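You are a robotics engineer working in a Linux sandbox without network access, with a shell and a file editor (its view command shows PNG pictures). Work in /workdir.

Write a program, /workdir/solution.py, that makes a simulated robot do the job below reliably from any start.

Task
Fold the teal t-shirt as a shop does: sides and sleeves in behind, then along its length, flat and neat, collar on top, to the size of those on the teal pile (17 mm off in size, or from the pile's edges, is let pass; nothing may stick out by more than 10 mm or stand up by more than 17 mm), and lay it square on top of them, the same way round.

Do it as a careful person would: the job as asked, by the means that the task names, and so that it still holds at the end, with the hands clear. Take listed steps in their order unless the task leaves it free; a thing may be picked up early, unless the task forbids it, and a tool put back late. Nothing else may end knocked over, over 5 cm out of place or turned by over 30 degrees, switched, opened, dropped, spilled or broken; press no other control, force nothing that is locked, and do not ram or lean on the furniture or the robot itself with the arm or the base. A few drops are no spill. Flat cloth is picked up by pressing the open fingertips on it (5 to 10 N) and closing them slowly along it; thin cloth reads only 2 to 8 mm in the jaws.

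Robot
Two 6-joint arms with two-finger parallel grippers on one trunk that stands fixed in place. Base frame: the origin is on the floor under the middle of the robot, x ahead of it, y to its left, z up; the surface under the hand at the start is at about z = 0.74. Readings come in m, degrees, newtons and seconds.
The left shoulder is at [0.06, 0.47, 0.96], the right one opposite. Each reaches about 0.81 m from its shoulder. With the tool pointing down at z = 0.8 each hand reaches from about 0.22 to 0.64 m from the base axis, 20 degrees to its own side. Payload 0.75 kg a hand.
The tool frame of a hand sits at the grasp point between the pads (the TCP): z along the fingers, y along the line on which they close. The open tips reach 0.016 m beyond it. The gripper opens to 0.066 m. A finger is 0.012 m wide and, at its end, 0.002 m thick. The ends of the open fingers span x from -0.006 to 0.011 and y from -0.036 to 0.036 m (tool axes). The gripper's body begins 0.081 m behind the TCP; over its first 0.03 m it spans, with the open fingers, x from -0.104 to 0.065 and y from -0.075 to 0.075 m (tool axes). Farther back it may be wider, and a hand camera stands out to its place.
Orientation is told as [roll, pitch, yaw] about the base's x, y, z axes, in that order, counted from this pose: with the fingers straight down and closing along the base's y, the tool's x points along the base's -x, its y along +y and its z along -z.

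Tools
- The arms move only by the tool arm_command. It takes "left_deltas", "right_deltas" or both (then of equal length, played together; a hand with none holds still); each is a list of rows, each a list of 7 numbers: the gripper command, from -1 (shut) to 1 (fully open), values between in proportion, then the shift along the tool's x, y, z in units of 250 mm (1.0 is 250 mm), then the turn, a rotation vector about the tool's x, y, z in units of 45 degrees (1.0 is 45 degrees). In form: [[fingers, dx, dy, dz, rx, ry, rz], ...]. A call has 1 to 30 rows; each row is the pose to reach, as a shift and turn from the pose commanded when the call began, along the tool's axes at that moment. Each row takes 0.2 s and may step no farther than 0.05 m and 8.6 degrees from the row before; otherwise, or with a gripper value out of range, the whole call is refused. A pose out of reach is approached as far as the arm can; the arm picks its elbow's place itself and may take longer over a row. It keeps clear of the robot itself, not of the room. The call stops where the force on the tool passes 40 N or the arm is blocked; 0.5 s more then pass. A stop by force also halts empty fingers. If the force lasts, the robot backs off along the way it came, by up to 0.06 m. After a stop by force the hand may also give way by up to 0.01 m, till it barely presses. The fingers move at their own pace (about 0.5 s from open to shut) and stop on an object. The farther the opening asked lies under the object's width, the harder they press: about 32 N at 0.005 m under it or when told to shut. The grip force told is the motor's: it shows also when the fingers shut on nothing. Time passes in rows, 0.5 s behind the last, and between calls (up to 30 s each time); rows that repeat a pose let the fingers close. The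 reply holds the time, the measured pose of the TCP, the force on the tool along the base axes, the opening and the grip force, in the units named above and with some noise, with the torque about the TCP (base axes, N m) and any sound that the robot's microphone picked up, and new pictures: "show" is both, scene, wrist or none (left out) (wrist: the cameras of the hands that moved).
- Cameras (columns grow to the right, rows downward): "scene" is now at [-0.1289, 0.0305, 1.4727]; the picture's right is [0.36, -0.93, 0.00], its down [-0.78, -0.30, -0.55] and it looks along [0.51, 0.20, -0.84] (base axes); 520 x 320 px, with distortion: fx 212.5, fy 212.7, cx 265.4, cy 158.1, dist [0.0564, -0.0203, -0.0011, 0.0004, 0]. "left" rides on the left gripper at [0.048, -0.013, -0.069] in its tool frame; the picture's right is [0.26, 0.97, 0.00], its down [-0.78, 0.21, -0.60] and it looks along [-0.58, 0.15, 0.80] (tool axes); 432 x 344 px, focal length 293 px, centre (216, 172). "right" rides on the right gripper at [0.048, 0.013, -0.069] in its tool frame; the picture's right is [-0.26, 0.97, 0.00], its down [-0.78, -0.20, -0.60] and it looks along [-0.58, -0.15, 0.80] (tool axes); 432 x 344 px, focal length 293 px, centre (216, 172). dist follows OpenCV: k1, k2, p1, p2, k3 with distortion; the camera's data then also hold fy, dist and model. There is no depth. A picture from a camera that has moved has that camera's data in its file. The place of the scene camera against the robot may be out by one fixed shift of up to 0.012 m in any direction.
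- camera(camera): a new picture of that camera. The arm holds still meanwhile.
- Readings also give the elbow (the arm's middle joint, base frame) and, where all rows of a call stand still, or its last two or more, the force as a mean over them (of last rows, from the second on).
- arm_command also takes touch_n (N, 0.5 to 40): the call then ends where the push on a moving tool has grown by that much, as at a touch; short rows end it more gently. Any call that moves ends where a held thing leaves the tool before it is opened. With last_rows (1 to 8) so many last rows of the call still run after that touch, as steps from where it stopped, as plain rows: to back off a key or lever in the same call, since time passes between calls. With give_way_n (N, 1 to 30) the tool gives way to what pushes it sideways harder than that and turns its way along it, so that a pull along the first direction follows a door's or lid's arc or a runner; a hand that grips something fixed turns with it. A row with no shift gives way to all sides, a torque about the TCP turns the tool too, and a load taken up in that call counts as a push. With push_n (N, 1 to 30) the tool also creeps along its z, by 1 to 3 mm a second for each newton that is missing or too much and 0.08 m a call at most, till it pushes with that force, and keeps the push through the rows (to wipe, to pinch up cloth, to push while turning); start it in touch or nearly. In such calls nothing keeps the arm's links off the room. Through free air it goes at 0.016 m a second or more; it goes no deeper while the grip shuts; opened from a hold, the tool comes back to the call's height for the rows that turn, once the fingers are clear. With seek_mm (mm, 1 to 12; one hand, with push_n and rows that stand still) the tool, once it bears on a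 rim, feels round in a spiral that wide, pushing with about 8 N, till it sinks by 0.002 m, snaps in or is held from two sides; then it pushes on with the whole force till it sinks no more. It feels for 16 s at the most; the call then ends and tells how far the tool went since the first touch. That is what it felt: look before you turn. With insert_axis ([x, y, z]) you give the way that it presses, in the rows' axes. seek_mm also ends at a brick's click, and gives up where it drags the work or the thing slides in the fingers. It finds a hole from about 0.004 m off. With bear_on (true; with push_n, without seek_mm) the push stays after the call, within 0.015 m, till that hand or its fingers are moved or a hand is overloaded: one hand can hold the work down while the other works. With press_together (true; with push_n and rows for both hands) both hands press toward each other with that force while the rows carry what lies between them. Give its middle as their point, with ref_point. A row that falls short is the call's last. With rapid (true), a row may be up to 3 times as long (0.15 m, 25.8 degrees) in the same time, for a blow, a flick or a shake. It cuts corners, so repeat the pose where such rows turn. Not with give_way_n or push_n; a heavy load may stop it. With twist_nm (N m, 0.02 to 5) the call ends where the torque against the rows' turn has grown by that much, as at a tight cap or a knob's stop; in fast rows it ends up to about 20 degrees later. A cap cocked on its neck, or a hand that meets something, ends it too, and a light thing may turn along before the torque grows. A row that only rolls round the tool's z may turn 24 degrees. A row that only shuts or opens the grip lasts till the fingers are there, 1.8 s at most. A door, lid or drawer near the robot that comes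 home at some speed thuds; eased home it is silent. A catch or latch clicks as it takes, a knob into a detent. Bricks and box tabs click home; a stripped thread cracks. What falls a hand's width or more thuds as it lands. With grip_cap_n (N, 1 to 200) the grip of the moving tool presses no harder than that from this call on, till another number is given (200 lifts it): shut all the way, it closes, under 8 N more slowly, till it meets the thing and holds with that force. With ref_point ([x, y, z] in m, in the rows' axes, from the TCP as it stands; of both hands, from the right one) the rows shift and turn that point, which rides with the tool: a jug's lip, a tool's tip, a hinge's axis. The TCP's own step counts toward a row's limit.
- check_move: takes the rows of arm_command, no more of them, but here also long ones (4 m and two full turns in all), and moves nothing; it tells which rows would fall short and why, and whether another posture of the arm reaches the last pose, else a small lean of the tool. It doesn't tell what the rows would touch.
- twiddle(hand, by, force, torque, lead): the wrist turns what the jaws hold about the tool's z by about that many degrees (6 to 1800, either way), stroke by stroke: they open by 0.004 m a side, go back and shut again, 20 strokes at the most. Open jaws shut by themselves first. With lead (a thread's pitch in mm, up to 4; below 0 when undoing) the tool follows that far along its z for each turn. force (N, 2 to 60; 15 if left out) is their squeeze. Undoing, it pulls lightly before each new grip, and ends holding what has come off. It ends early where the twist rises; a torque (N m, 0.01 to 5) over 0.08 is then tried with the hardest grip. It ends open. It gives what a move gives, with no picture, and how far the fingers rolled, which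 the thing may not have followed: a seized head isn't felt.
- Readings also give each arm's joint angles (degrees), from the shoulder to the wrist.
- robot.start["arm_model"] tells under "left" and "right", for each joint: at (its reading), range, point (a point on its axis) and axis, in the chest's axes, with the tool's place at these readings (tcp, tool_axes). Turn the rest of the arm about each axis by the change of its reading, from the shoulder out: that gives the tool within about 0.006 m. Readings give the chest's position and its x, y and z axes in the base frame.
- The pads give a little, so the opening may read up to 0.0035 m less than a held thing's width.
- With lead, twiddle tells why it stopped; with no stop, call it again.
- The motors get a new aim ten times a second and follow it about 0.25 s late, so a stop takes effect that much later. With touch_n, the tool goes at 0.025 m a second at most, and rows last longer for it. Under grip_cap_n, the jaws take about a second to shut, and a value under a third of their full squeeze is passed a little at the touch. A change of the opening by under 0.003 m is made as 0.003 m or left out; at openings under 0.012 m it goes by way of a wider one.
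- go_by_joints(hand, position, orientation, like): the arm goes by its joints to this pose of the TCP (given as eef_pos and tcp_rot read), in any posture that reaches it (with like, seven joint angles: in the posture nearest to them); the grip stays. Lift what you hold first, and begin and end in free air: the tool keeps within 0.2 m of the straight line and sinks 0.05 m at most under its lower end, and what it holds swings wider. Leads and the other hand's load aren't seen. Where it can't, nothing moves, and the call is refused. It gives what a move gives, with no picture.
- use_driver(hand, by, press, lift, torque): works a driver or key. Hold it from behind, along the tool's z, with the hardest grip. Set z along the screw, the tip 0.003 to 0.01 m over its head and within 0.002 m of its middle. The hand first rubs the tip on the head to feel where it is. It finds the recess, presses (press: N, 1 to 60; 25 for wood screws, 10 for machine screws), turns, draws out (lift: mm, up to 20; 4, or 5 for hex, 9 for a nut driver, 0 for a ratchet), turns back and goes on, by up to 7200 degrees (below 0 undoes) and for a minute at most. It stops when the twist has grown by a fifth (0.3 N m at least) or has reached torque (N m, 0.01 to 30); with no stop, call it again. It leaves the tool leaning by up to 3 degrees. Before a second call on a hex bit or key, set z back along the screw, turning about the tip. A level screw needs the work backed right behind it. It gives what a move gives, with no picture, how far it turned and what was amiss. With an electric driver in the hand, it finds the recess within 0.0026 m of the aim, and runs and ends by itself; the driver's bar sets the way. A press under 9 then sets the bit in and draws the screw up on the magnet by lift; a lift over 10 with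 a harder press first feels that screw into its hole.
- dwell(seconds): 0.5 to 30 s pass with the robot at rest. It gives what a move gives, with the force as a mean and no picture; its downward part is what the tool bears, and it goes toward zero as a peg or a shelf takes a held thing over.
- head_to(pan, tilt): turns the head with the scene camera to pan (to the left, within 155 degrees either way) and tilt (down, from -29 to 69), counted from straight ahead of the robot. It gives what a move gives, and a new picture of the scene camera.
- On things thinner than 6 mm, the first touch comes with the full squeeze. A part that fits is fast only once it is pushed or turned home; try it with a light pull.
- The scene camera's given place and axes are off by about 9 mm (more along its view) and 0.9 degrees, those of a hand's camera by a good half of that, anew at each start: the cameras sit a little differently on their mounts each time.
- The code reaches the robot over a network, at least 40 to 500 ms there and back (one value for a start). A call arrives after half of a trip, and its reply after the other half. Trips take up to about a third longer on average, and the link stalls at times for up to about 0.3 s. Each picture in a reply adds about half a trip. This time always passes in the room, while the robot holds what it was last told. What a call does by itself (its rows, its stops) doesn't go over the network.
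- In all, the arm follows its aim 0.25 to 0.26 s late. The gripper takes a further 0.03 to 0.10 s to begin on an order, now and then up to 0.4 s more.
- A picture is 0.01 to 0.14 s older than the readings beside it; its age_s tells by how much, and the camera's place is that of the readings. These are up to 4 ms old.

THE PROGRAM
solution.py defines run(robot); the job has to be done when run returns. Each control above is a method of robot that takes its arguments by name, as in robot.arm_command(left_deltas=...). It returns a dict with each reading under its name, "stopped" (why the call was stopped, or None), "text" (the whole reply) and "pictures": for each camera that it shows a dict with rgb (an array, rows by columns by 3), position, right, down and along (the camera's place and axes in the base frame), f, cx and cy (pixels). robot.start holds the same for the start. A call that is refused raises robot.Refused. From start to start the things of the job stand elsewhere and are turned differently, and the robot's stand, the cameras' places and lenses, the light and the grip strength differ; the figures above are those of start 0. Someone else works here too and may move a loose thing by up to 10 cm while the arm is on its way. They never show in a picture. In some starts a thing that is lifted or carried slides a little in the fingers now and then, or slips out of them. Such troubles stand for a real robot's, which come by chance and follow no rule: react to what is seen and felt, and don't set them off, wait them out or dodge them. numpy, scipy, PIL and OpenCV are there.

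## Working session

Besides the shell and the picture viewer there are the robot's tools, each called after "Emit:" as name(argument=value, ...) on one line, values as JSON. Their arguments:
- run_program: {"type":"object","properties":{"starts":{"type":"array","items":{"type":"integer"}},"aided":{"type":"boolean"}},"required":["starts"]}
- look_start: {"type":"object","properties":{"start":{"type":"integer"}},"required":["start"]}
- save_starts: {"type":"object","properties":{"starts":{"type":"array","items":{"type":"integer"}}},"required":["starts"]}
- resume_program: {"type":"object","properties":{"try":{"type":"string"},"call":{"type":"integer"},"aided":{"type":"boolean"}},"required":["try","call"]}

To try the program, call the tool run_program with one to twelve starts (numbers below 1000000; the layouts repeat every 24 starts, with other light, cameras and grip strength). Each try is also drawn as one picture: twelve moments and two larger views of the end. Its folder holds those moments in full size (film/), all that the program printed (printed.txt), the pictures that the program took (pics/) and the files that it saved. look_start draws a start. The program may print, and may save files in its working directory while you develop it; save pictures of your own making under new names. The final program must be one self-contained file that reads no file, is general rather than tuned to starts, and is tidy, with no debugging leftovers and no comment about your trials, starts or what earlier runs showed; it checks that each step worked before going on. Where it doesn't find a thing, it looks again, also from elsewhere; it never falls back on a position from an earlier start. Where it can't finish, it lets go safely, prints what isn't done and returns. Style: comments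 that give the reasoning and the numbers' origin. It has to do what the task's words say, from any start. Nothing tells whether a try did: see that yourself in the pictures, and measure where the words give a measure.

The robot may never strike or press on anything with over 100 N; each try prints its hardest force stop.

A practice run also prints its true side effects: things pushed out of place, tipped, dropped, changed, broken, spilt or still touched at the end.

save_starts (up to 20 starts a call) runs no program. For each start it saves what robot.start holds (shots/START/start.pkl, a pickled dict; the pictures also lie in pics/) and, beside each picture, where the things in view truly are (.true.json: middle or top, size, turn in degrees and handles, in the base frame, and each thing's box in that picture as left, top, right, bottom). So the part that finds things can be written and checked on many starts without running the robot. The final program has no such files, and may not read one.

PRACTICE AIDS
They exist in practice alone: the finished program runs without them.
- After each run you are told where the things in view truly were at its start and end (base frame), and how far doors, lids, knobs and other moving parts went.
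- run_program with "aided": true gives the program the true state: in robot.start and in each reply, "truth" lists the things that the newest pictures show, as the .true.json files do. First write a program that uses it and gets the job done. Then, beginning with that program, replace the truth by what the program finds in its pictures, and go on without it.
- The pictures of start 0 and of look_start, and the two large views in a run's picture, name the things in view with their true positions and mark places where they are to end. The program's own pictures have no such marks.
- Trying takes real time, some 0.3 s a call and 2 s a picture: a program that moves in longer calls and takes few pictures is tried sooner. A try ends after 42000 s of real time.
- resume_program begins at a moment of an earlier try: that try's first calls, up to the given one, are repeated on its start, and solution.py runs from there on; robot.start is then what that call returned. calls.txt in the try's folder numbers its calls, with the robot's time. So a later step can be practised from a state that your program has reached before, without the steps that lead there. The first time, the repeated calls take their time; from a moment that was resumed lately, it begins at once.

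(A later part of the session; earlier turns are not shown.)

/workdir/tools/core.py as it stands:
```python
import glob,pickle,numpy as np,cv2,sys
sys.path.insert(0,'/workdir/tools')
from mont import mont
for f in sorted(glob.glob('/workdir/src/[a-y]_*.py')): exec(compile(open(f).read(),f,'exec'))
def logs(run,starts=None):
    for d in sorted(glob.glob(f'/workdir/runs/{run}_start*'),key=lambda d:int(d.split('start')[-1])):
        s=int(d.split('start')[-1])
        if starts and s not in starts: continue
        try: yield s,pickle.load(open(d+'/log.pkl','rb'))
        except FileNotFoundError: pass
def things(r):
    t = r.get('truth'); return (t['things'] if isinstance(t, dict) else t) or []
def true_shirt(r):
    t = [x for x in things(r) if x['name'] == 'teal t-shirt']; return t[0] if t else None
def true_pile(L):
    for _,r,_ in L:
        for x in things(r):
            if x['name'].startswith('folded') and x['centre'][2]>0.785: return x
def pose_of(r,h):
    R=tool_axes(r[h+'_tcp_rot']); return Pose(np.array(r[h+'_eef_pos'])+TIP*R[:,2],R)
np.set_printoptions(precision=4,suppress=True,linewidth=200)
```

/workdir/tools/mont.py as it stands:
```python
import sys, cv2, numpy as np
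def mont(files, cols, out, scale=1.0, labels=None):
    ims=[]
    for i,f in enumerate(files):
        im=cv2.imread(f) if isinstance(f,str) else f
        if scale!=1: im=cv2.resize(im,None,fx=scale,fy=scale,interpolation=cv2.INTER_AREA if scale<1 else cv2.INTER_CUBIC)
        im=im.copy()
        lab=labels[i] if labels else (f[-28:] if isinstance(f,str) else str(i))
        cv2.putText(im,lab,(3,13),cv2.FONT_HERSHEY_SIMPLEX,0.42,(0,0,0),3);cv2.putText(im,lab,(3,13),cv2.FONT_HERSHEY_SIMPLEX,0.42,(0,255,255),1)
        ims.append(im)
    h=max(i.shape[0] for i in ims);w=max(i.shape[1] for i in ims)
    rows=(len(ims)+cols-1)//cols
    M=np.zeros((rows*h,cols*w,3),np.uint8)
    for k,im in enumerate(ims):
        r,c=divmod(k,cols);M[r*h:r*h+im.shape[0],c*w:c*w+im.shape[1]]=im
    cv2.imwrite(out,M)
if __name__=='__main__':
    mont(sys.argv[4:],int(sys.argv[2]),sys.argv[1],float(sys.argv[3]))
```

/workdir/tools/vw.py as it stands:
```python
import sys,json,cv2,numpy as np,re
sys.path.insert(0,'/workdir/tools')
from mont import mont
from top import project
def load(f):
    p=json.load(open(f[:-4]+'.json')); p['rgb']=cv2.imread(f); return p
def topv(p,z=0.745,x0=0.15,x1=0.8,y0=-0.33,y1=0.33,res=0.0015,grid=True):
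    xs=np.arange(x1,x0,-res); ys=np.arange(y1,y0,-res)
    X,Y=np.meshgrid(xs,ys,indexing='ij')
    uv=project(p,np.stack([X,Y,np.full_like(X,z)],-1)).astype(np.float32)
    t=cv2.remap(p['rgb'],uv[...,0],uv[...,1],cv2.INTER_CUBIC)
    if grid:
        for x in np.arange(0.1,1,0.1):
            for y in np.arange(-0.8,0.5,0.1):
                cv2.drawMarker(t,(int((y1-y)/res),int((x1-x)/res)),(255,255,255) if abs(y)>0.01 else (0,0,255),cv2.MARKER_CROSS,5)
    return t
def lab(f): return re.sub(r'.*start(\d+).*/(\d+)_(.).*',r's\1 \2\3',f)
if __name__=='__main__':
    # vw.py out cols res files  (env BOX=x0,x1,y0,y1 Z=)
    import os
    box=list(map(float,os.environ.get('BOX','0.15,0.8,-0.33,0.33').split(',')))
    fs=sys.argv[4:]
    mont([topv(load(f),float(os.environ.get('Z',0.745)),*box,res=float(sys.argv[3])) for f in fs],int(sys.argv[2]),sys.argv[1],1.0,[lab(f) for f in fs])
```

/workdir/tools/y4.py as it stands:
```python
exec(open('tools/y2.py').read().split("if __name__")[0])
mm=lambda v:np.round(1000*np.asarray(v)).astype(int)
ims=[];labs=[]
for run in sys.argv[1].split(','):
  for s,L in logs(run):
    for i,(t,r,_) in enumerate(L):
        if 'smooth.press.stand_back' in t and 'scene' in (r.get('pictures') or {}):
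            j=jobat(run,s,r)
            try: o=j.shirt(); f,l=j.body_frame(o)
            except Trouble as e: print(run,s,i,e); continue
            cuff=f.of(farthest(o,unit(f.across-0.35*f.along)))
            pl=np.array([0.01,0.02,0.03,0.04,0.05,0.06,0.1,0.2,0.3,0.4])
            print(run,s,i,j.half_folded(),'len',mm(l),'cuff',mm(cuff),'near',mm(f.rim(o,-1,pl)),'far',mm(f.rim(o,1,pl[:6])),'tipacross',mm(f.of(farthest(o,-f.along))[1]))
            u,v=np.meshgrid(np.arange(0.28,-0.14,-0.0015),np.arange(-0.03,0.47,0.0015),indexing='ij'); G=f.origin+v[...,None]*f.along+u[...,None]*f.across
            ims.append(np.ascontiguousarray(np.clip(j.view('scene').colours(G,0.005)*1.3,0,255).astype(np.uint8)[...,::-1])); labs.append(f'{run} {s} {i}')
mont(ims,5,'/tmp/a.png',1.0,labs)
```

```bash
cd /workdir && python3 tools/y7.py 086 laid | cut -c1-200
```

```text
086 200 107 top -19 size [222 185] mid [-2 -2] over 0 print [0. 0. 0.] L [-13  -9  -9  -6  -5  -5  -5  -4 -22] R [ -8  -3  -3  -2  -2   0  -1   0 -24]
086 200 129 top 34 size [237 195] mid [-1  0] over 4 print [  6. -21.  -4.] L [ -3  -3   0   2   4   0   3  -5 -12] R [-7 -7 -3  0  1  3 -1 -3 -6]
086 200 137 top 35 size [237 195] mid [0 0] over 4 print [  6. -20.  -5.] L [ -1  -1   0   1   3   0   4  -4 -11] R [-8 -7 -4  0  1  3 -2 -3 -7]
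086 201 76 top -26 size [214 176] mid [-3 -3] over -4 print [0. 0. 0.] L [-14 -11 -11 -10 -10 -10 -11 -10 -40] R [-14 -10  -9  -7  -6  -4  -4  -4 -37]
086 201 98 top 32 size [230 188] mid [-5 -6] over 5 print [ 2. -0. -4.] L [ -7  -7  -9 -10 -11 -12 -13 -13 -19] R [-19 -13 -11  -6  -1   3   5   5 -28]
086 201 106 top 33 size [226 185] mid [-2 -4] over 2 print [ 7. -1. -3.] L [-10  -7  -8 -10 -10 -12 -13 -13 -18] R [-18 -13 -12 -10  -5   1   2   1 -30]
086 202 68 top -24 size [215 181] mid [-3 -2] over -2 print [0. 0. 0.] L [-14 -10 -10  -8  -7  -8  -7  -7 -36] R [-11  -7  -7  -5  -4  -2  -2  -2 -35]
086 202 90 top 30 size [221 189] mid [-4  2] over 1 print [5. 7. 1.] L [-9 -8 -8 -7 -4 -1  1 -1 -9] R [-14 -10  -9  -5  -3  -2  -3  -2 -34]
086 202 98 top 31 size [221 190] mid [-3  1] over 1 print [ 8.  3. -1.] L [-9 -8 -8 -8 -5 -2  1 -1 -9] R [-13  -9  -8  -3  -2  -1  -1  -2 -31]
086 203 70 top -23 size [218 180] mid [-2 -2] over -3 print [0. 0. 0.] L [-13  -9  -9  -7  -7  -6  -7  -7 -32] R [-10  -8  -7  -5  -4  -3  -3  -3 -34]
086 203 92 top 32 size [238 213] mid [ 0 -2] over 14 print [12. -3. -6.] L [-8 -1 -1  3  5  6  9  9 -7] R [-14  -9  -6  -1   7  11  14  12 -14]
086 203 100 top 32 size [237 212] mid [-1 -1] over 12 print [12. -4. -6.] L [ -7   0   0   5   6   7  10  10 -10] R [-15  -9  -6  -1   6  11  12  10 -18]
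086 204 67 top -23 size [220 182] mid [-1 -3] over 0 print [0. 0. 0.] L [-13  -9  -9  -7  -6  -7  -7  -7 -23] R [-10  -6  -5  -3  -3  -1  -1   0 -31]
086 204 89 top 38 size [226 203] mid [-4 10] over 17 print [ 7. 19.  6.] L [ 0  4  6  9 12 15 16 17 -3] R [-11  -8  -8  -6  -6  -4  -4  -4 -25]
086 204 96 top 38 size [227 199] mid [-3 10] over 15 print [12. 13.  2.] L [ 0  4  7  8 11 14 14 15 -3] R [-11  -9  -9  -7  -6  -5  -4  -5 -23]
086 205 69 top -23 size [216 178] mid [-3 -1] over -4 print [0. 0. 0.] L [-11  -9  -8  -7  -7  -7  -8  -8 -33] R [-13  -9  -9  -7  -5  -4  -5  -5 -37]
086 205 91 top 29 size [233 203] mid [6 0] over 8 print [19. -4. -3.] L [ 3  5  4  3  2  3  3  4 -7] R [-14 -10  -6  -2   3   7   7   5  -1]
086 205 99 top 28 size [231 202] mid [5 0] over 7 print [16. -1. -2.] L [ 5  5  6  6  5  6  6  5 -3] R [-14 -10  -6  -2   3   7   7   2  -2]
086 206 88 top -25 size [216 181] mid [-3 -3] over -1 print [0. 0. 0.] L [-13 -10 -10  -8  -8  -8  -9  -9 -34] R [-10  -7  -6  -4  -2  -1  -2  -1 -35]
086 206 110 top 40 size [236 179] mid [-12  -3] over 15 print [ 9. -1.  6.] L [-18 -14 -14 -12 -11  -9  -9 -10 -30] R [ -6  -6  -5  -3  -2  -3  -4  -4 -28]
086 206 118 top 41 size [234 179] mid [-8 -3] over 11 print [15. -7.  3.] L [-14 -14 -13 -12 -12  -8  -8  -9 -28] R [ -6  -6  -5  -3  -2  -3  -4  -3 -28]
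086 208 73 top -28 size [214 176] mid [-4 -2] over -4 print [0. 0. 0.] L [-14 -11 -11  -9  -9  -9  -9  -9 -39] R [-12  -9  -8  -6  -6  -4  -5  -4 -39]
086 208 95 top 29 size [231 191] mid [-1  4] over 4 print [12.  5.  5.] L [-11 -10  -8  -5  -1   1   4  -1 -11] R [-12 -11  -9  -8  -4  -3  -3  -4  -9]
086 208 103 top 29 size [230 190] mid [-1  2] over 3 print [13.  1.  4.] L [-10 -11 -10  -6  -2  -1   3  -3 -13] R [-12 -10  -8  -6  -3  -2  -2  -3  -9]
086 209 76 top -23 size [215 179] mid [-4 -2] over -3 print [0. 0. 0.] L [-14 -10 -10  -8  -8  -8  -8  -8 -37] R [-11  -7  -7  -5  -5  -3  -5  -4 -38]
086 209 98 top 37 size [227 201] mid [ 2 -1] over 7 print [11.  2.  2.] L [-15  -9  -5  -3   0   3   5   3  -7] R [ -6  -3  -3  -1   3   0   7  -2 -19]
086 209 106 top 35 size [225 203] mid [1 0] over 7 print [11.  5.  3.] L [-14  -7  -3   0   2   6   7   5  -6] R [ -6  -3  -3  -1   2   0   7  -4 -21]
086 210 69 top -25 size [214 177] mid [-4 -4] over -2 print [0. 0. 0.] L [-14 -11 -11 -10 -10 -10 -10 -11 -41] R [-10  -7  -6  -5  -3  -3  -3  -3 -39]
086 210 91 top 29 size [221 226] mid [-4 -5] over 24 print [ 2. -9.  3.] L [ -4   0   2   2   7   0   5  13 -27] R [ -2   5   9  13  16  22  24  18 -19]
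086 210 99 top 30 size [220 227] mid [-4 -4] over 23 print [ 4. -8.  4.] L [ -4   0   2   3   6   8  11  14 -25] R [ -2   4   9  14  16  22  23  18 -16]
086 211 67 top -27 size [227 187] mid [ 0 -3] over 3 print [0. 0. 0.] L [ -8  -5  -5  -5  -5  -5  -6  -6 -12] R [ -6  -3  -2   0   1   2   2   3 -25]
086 211 89 top 38 size [249 204] mid [ 0 -9] over 16 print [12.  2. -1.] L [ -1  -2  -5  -4  -2  -2  -3  -5 -10] R [-10  -5   0   5  14  16  16   1  -9]
086 211 97 top 40 size [246 210] mid [-1 -6] over 16 print [12.  9.  0.] L [ 1  2 -2  1  0  2  4  2 -6] R [ -9  -5   0   4  14  16  16   0 -15]
```

View /tmp/a.png

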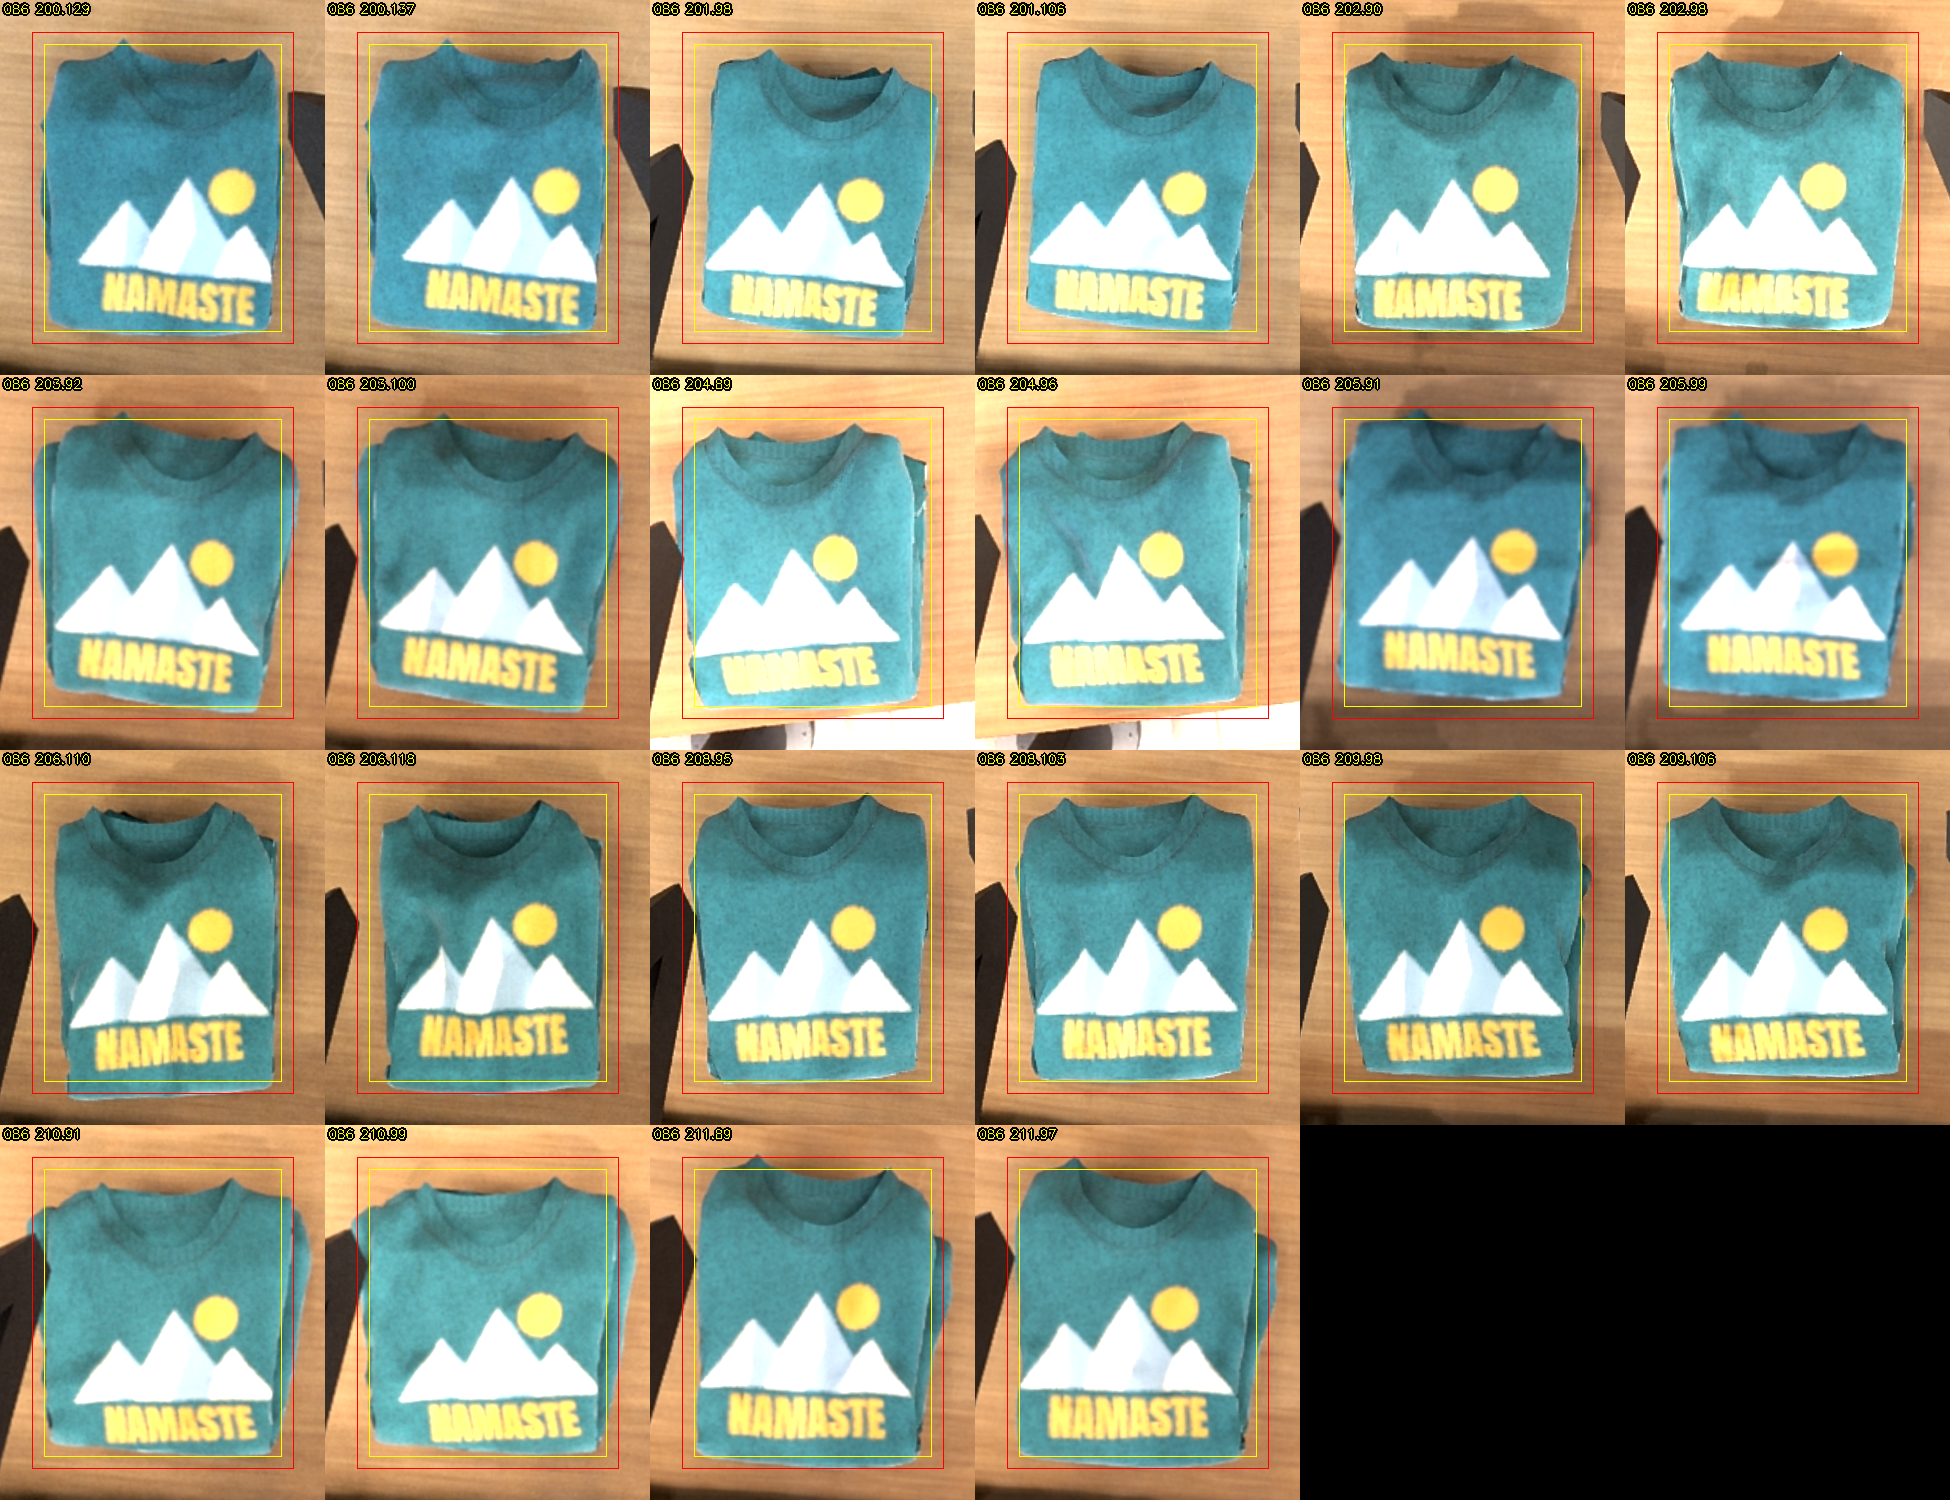

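```bash
cd /workdir && python3 tools/y4.py 086 | cut -c1-220
```

```text
086 200 34 False len 444 cuff [137 219] near [58 66 72 74 76 78 82 77 79 79] far [ 76 102 126 148 168 178] tipacross 48
086 200 47 False len 429 cuff [107 221] near [79 84 89 92 91 90 72 48 20  0] far [ 15  96 115 149 169 198] tipacross -23
086 200 60 True len 454 cuff [ 90 233] near [ 0 70 72 73 73 73 71 71 67 66] far [ 66  98 135 169 190 208] tipacross 33
086 201 29 True len 447 cuff [110 249] near [69 75 77 78 80 80 82 69 73 74] far [ 81 105 125 148 170 190] tipacross 51
086 202 29 True len 445 cuff [132 234] near [51 69 87 93 93 93 94 92 89 87] far [ 75  95 121 143 161 174] tipacross 56
086 203 29 True len 442 cuff [104 251] near [63 71 77 79 79 79 79 77 80 78] far [ 87 111 131 151 179 193] tipacross 57
086 204 29 True len 440 cuff [120 244] near [51 61 67 67 69 69 75 69 76 80] far [ 87 105 125 145 167 183] tipacross 67
086 205 29 True len 441 cuff [122 247] near [56 62 65 67 71 73 76 71 71 76] far [ 84 112 135 161 175 191] tipacross 18
086 206 39 True len 451 cuff [108 232] near [ 0 59 69 73 79 83 85 69 78 81] far [ 77  97 121 151 169 183] tipacross 50
086 207 29 False len 434 cuff [116 241] near [64 70 73 75 77 78 76 59 38 23] far [ 72  88 111 129 150 171] tipacross -45
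086 207 42 False len 431 cuff [126 243] near [51 65 73 77 79 81 82 79 82 82] far [ 85 111 133 155 175 189] tipacross 21
086 207 76 False len 432 cuff [112 189] near [62 81 89 91 92 92 92 90 87 79] far [ 70  93 111 130 146 163] tipacross 38
086 207 89 False len 379 cuff [113 227] near [36 44 50 54 58 62 49 54 57  0] far [ 32  44  74 128 148 166] tipacross 14
086 207 112 False len 435 cuff [131 221] near [51 68 84 88 88 87 84 73 75 72] far [ 96 116 136 159 171 181] tipacross 60
086 208 29 True len 442 cuff [118 245] near [68 77 77 77 77 77 77 74 79 77] far [ 80 107 127 147 169 185] tipacross -41
086 209 29 True len 442 cuff [104 248] near [61 75 79 79 79 79 81 74 78 72] far [ 83 105 131 157 179 195] tipacross 52
086 210 29 True len 443 cuff [118 245] near [71 81 83 83 81 81 74 59 57 52] far [ 81 105 125 149 173 189] tipacross -47
086 211 29 True len 439 cuff [108 245] near [64 70 75 75 77 77 77 75 78 79] far [ 86 106 129 153 173 191] tipacross 19
```

View /tmp/a.png

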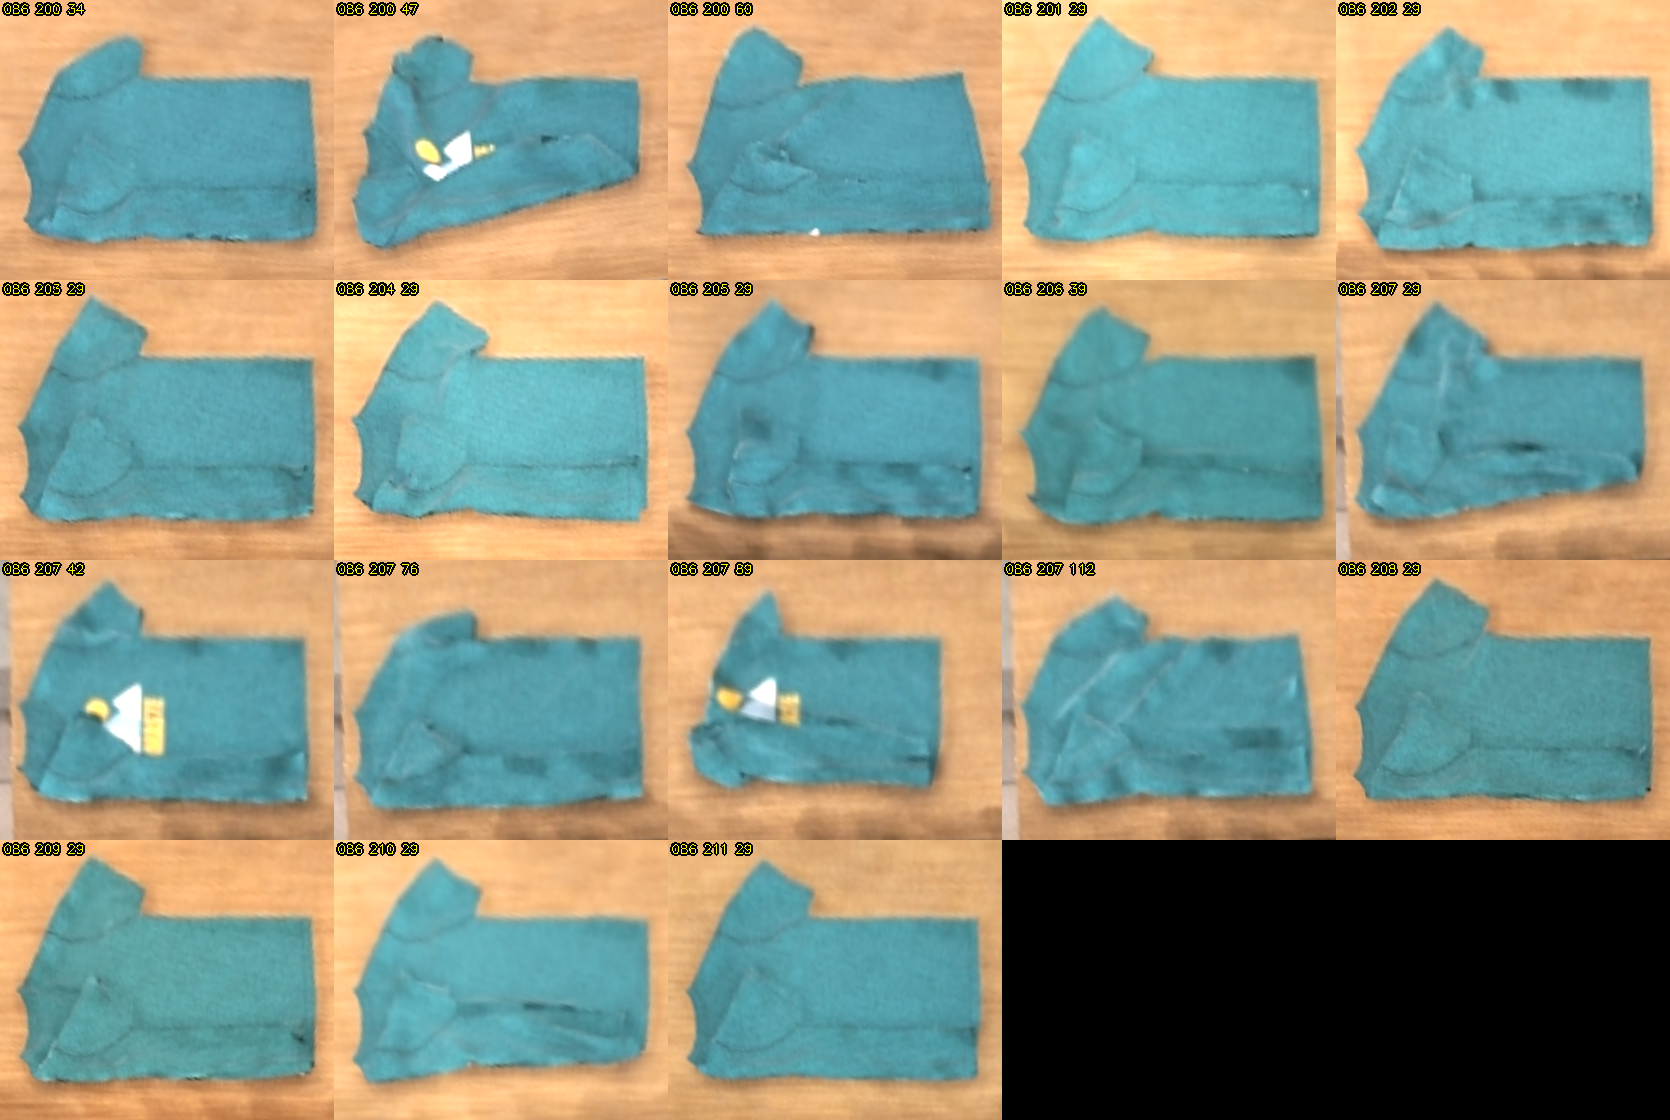

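```bash
cd /workdir && CROP=130,40,390,260 python3 tools/pics.py /tmp/a.png 5 1.5 086 's:lay_crosswise:0,s:fold_near_side.carry:0,s:fold_near_side.let_go:0,s:smooth.press!:0,s:smooth.press.stand:0' 207,210,208,200
```

```text
(no output)
```

View /tmp/a.png

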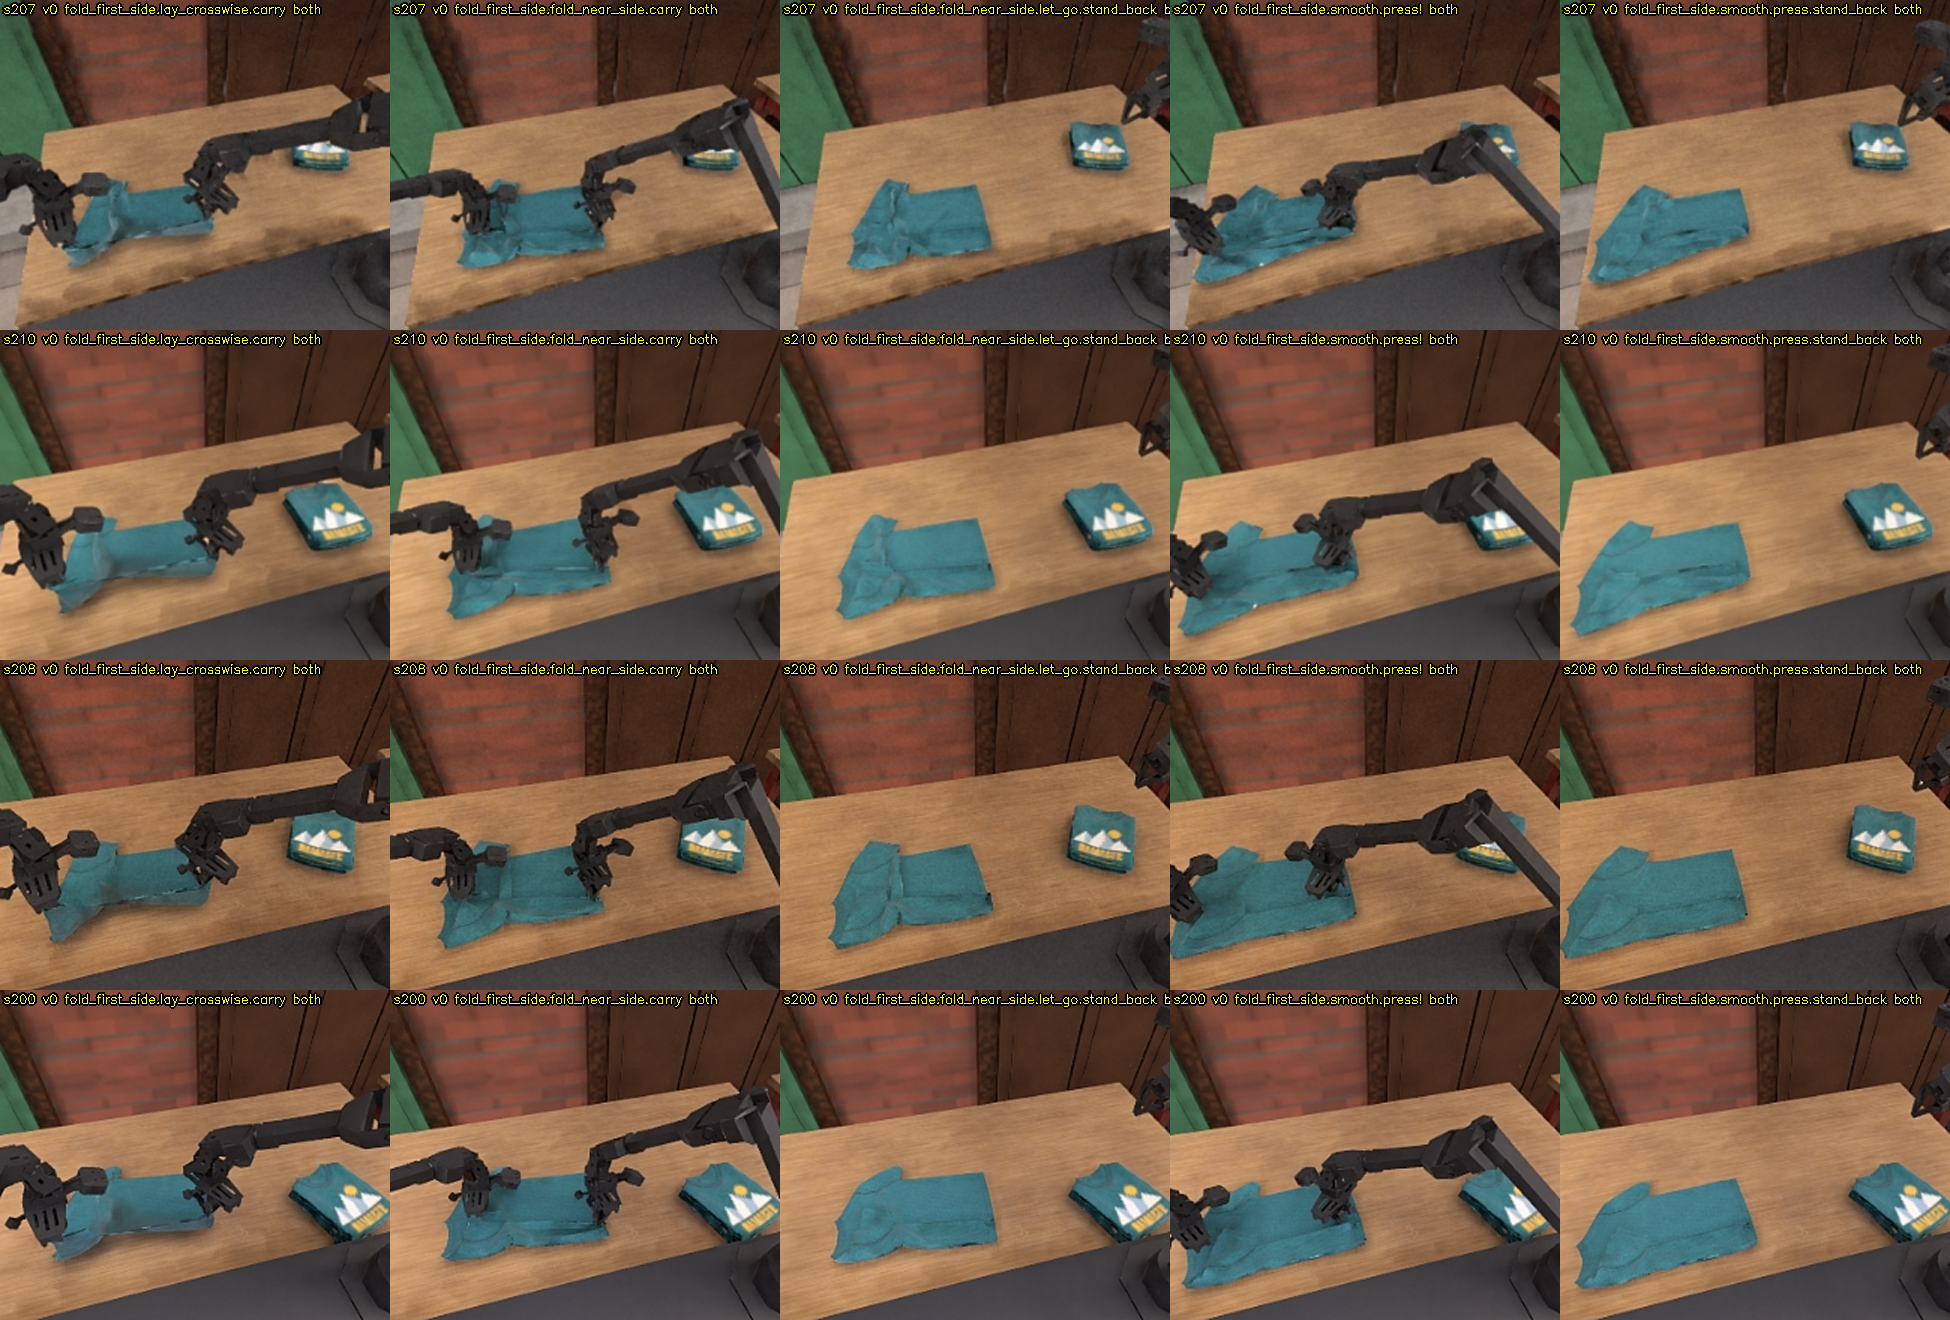

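```bash
cd /workdir && python3 tools/pics.py /tmp/a.png 4 1.0 086 'r:smooth.press!:0' ; for s in 200 201 202 203 204 205 206 207 208 209 210 211; do echo -n "$s "; grep -m1 -B1 -A6 "smooth.press both" runs/086_start$s/log.txt | grep -E "tip|body_frame" | sed -e 's/gap.*//' -e 's/\] \[.*\] err/] err/' | tr -s ' ' | tr '\n' ' '; echo; done
```

```text
200  > body_frame -> F(0.441,0.252,-98.9) 0.4276  left tip [0.4428, 0.1968, 0.75] err [1, 1, -4] F [0.0, 0.3, 0.7]   right tip [0.3938, -0.1156, 0.7485] err [0, -3, -5] F [0.7, 0.5, 0.4]   left tip [0.3984, 0.2945, 0.7426] err [2, -10, -11] F [2.7, -4.2, 7.1]   right tip [0.3886, -0.0527, 0.7396] err [5, -8, -14] F [-1.5, -3.2, 7.4]  
201  > body_frame -> F(0.398,0.236,-92.7) 0.407  left tip [0.4031, 0.1831, 0.7564] err [-2, 3, 2] F [-0.4, -0.4, 1.3]   right tip [0.3954, -0.1174, 0.7498] err [4, -6, -4] F [0.6, 0.7, 1.3]   left tip [0.3928, 0.2967, 0.7426] err [-3, -8, -11] F [2.2, -3.0, 6.7]   right tip [0.3913, -0.0554, 0.7435] err [7, -10, -10] F [-2.4, -3.2, 7.8]  
202  > body_frame -> F(0.445,0.247,-97.4) 0.437  left tip [0.4493, 0.1911, 0.7514] err [1, 0, -3] F [0.0, -1.2, -0.8]   right tip [0.4117, -0.1325, 0.751] err [5, -4, -3] F [-0.1, 0.3, -0.2]   left tip [0.3984, 0.2949, 0.7419] err [2, -10, -12] F [1.9, -3.7, 6.6]   right tip [0.3916, -0.0508, 0.7404] err [8, -6, -14] F [-1.8, -2.8, 7.0]  
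203  > body_frame -> F(0.414,0.248,-94.6) 0.4217  left tip [0.4203, 0.1924, 0.7519] err [0, 0, -2] F [0.9, -0.7, 1.2]   right tip [0.3999, -0.1169, 0.751] err [5, -3, -3] F [-0.1, 0.1, 0.8]   left tip [0.3966, 0.2949, 0.7422] err [1, -10, -12] F [2.2, -3.5, 6.2]   right tip [0.3914, -0.0508, 0.7412] err [8, -6, -13] F [-1.9, -2.5, 5.5]  
204  > body_frame -> F(0.377,0.234,-92.2) 0.4047  left tip [0.3843, 0.1823, 0.7519] err [-1, 4, -2] F [-0.3, 0.1, 0.5]   right tip [0.3759, -0.116, 0.7501] err [2, -5, -4] F [0.3, 0.4, 0.7]   left tip [0.3939, 0.2962, 0.741] err [-2, -8, -13] F [2.2, -4.0, 6.7]   right tip [0.3885, -0.0533, 0.7411] err [5, -8, -13] F [-2.3, -2.1, 7.0]  
205  > body_frame -> F(0.396,0.250,-93.1) 0.4156  left tip [0.4009, 0.1944, 0.7502] err [-2, 0, -4] F [0.1, 0.1, 0.4]   right tip [0.3893, -0.11, 0.7458] err [3, -4, -8] F [0.9, -0.4, 0.9]   left tip [0.3934, 0.293, 0.7423] err [-3, -12, -12] F [2.4, -4.2, 7.8]   right tip [0.3892, -0.0514, 0.7422] err [5, -6, -12] F [-2.4, -4.6, 7.2]  
206  > body_frame -> F(0.419,0.239,-94.3) 0.4149  left tip [0.4228, 0.1843, 0.75] err [-2, 1, -4] F [-0.2, -0.7, 1.0]   right tip [0.4054, -0.1204, 0.7513] err [3, -5, -3] F [1.2, 0.2, 0.3]   left tip [0.3965, 0.2955, 0.7419] err [0, -9, -12] F [1.7, -4.3, 7.0]   right tip [0.3895, -0.0516, 0.7421] err [6, -7, -12] F [-0.8, -2.6, 7.2]  
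207  > body_frame -> F(0.395,0.230,-94.0) 0.3902  left tip [0.4043, 0.172, 0.7518] err [4, -2, -2] F [0.1, 0.5, 0.7]   right tip [0.3856, -0.1056, 0.752] err [4, -5, -2] F [0.6, 0.5, 0.0]   left tip [0.3994, 0.2894, 0.743] err [3, -15, -11] F [1.5, -4.7, 7.5]   right tip [0.3876, -0.0523, 0.7388] err [4, -7, -15] F [-0.9, -2.4, 6.5]  
208  > body_frame -> F(0.381,0.230,-89.6) 0.4021  left tip [0.3897, 0.1773, 0.7524] err [-2, 2, -2] F [1.0, -0.5, 0.6]   right tip [0.3944, -0.1163, 0.753] err [1, -5, -1] F [0.9, 0.5, 0.6]   left tip [0.3946, 0.2966, 0.7422] err [-2, -8, -12] F [2.0, -4.2, 6.7]   right tip [0.3902, -0.0546, 0.7427] err [6, -9, -11] F [-2.1, -3.2, 6.3]  
209  > body_frame -> F(0.417,0.238,-95.8) 0.4154  left tip [0.4221, 0.1835, 0.7481] err [1, 2, -6] F [0.5, 0.4, 0.6]   right tip [0.3941, -0.1161, 0.7502] err [3, 1, -4] F [-0.5, 0.3, 1.1]   left tip [0.3968, 0.2934, 0.7419] err [1, -11, -12] F [2.4, -4.3, 7.5]   right tip [0.3917, -0.0507, 0.7422] err [8, -6, -12] F [-1.6, -2.2, 5.7]  
210  > body_frame -> F(0.396,0.236,-93.1) 0.4011  left tip [0.3994, 0.1781, 0.751] err [-4, -3, -3] F [0.4, -0.7, 0.6]   right tip [0.389, -0.1102, 0.7498] err [2, -5, -4] F [0.1, 0.3, 0.9]   left tip [0.3922, 0.2915, 0.7418] err [-4, -13, -12] F [2.2, -4.1, 7.3]   right tip [0.3894, -0.0546, 0.7423] err [6, -9, -12] F [-0.5, -3.3, 6.1]  
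211  > body_frame -> F(0.398,0.246,-92.9) 0.4131  left tip [0.4047, 0.1946, 0.7524] err [-1, 4, -2] F [0.7, -0.2, 0.1]   right tip [0.3873, -0.111, 0.7517] err [-3, -3, -2] F [0.2, -0.3, 1.1]   left tip [0.3949, 0.2971, 0.7419] err [-1, -8, -12] F [1.5, -3.2, 6.0]   right tip [0.3856, -0.0527, 0.7441] err [2, -8, -10] F [-0.7, -2.7, 6.4]  
```

View /tmp/a.png

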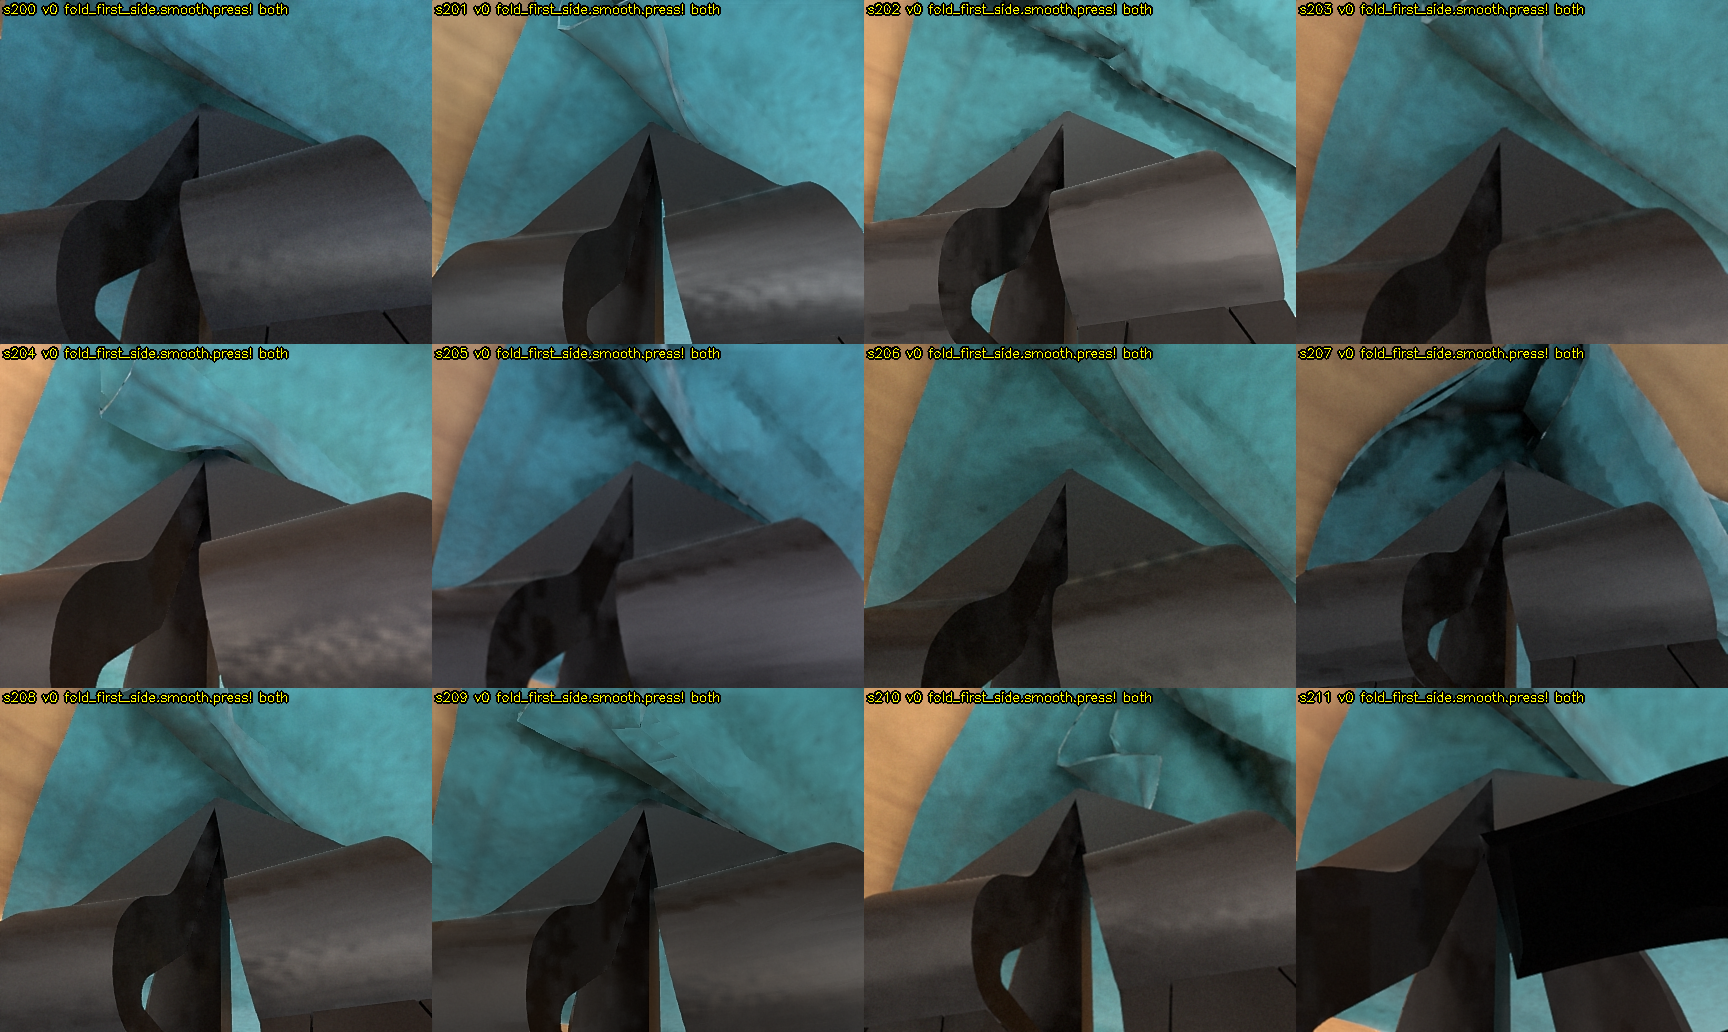

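```bash
cd /workdir && python3 tools/pics.py /tmp/a.png 4 1.0 086 'l:smooth.press!:0'; cat > tools/z4.py <<'E'
exec(open('tools/core.py').read())
mm=lambda v:np.round(1000*np.asarray(v)).astype(int)
for run in sys.argv[1].split(','):
  for s,L in logs(run):
    idx=[i for i,(t,r,c) in enumerate(L) if 'lay_crosswise' in t]
    for i in idx:
        t,r,c=L[i]; T=true_shirt(r); p=pose_of(r,'left').tip
        if p[0]>0.6 or p[0]<0.35:
            c4=np.array(T['own_corners']) if T else None
            far=c4[2:][np.argmin(c4[2:,2])] if T else None
            print('' if p[0]<0.35 else f'\n{run} {s} {i}','L',mm(p-[0,0,.74]),'far cuff',T and mm(far-[0,0,.74]),end=' ')
E
python3 tools/z4.py 084,086
```

```text
084 184 23 L [680 159 444] far cuff [707 108   1]  L [250 167 181] far cuff [581 134   1] 
084 185 23 L [680 156 445] far cuff [691  92   1]  L [249 166 183] far cuff [597 129   1] 
084 186 23 L [683 161 442] far cuff [668  77   1]  L [251 167 181] far cuff [602 132   1] 
084 187 23 L [679 158 443] far cuff [705 107   9]  L [249 165 182] far cuff [578 162   3] 
084 192 23 L [682 158 445] far cuff [719 106   1]  L [253 164 183] far cuff [581 155   4] 
084 193 23 L [681 159 444] far cuff [698 110   1]  L [252 167 183] far cuff [592 139   2] 
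084 194 23 L [680 160 443] far cuff [708  96   1]  L [252 167 182] far cuff [604 121   1] 
084 195 23 L [680 157 444] far cuff [705  84   1]  L [255 165 182] far cuff [596 144   6] 
084 196 33 L [680 159 441] far cuff [706 124   1]  L [251 163 182] far cuff [580 149   3] 
084 197 23 L [683 158 440] far cuff [722  94   1]  L [250 165 182] far cuff [583 151   2] 
084 198 23 L [684 158 441] far cuff [703  59   1]  L [252 167 182] far cuff [605 127   6] 
084 199 23 L [680 160 444] far cuff [696  94   1]  L [252 165 180] far cuff [601 143   8] 
086 200 28 L [719 159 439] far cuff [698  54   1]  L [290 166 178] far cuff [573  92   1] 
086 200 41 L [713 155 451] far cuff [679 120   8]  L [290 165 180] far cuff [574 163   4] 
086 200 54 L [717 157 448] far cuff [739 147  11]  L [291 166 181] far cuff [608 193   1] 
086 201 23 L [718 155 442] far cuff [721  91   1]  L [290 166 184] far cuff [630 133   2] 
086 202 23 L [716 156 450] far cuff [700  46   1]  L [293 166 181] far cuff [632  95   1] 
086 203 23 L [718 158 443] far cuff [722  85   3]  L [292 165 182] far cuff [644 149   6] 
086 204 23 L [713 157 449] far cuff [727  91   1]  L [289 165 181] far cuff [626 149   5] 
086 205 23 L [715 160 446] far cuff [701 108   1]  L [290 165 181] far cuff [607 150   1] 
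086 206 33 L [716 161 446] far cuff [723 126   1]  L [290 165 179] far cuff [625 141   1] 
086 207 23 L [714 156 448] far cuff [726  90   1]  L [293 165 179] far cuff [641 127   1] 
086 207 36 L [711 155 451] far cuff [678  92   1]  L [289 164 180] far cuff [611 127   1] 
086 207 70 L [712 151 451] far cuff [682  83   4]  L [291 163 180] far cuff [548  93   1] 
086 207 83 L [714 161 448] far cuff [721 121  42]  L [292 169 180] far cuff [581 147  10] 
086 207 106 L [713 150 452] far cuff [665  85   1]  L [291 165 180] far cuff [592 101   1] 
086 208 23 L [715 155 447] far cuff [724 100   1]  L [289 165 181] far cuff [624 138   1] 
086 209 23 L [718 160 444] far cuff [732  88   1]  L [293 168 176] far cuff [641 149   6] 
086 210 23 L [714 157 448] far cuff [720 101   1]  L [287 164 180] far cuff [624 144   1] 
086 211 23 L [714 158 450] far cuff [702 126   1]  L [290 167 177] far cuff [627 161   2] 
```

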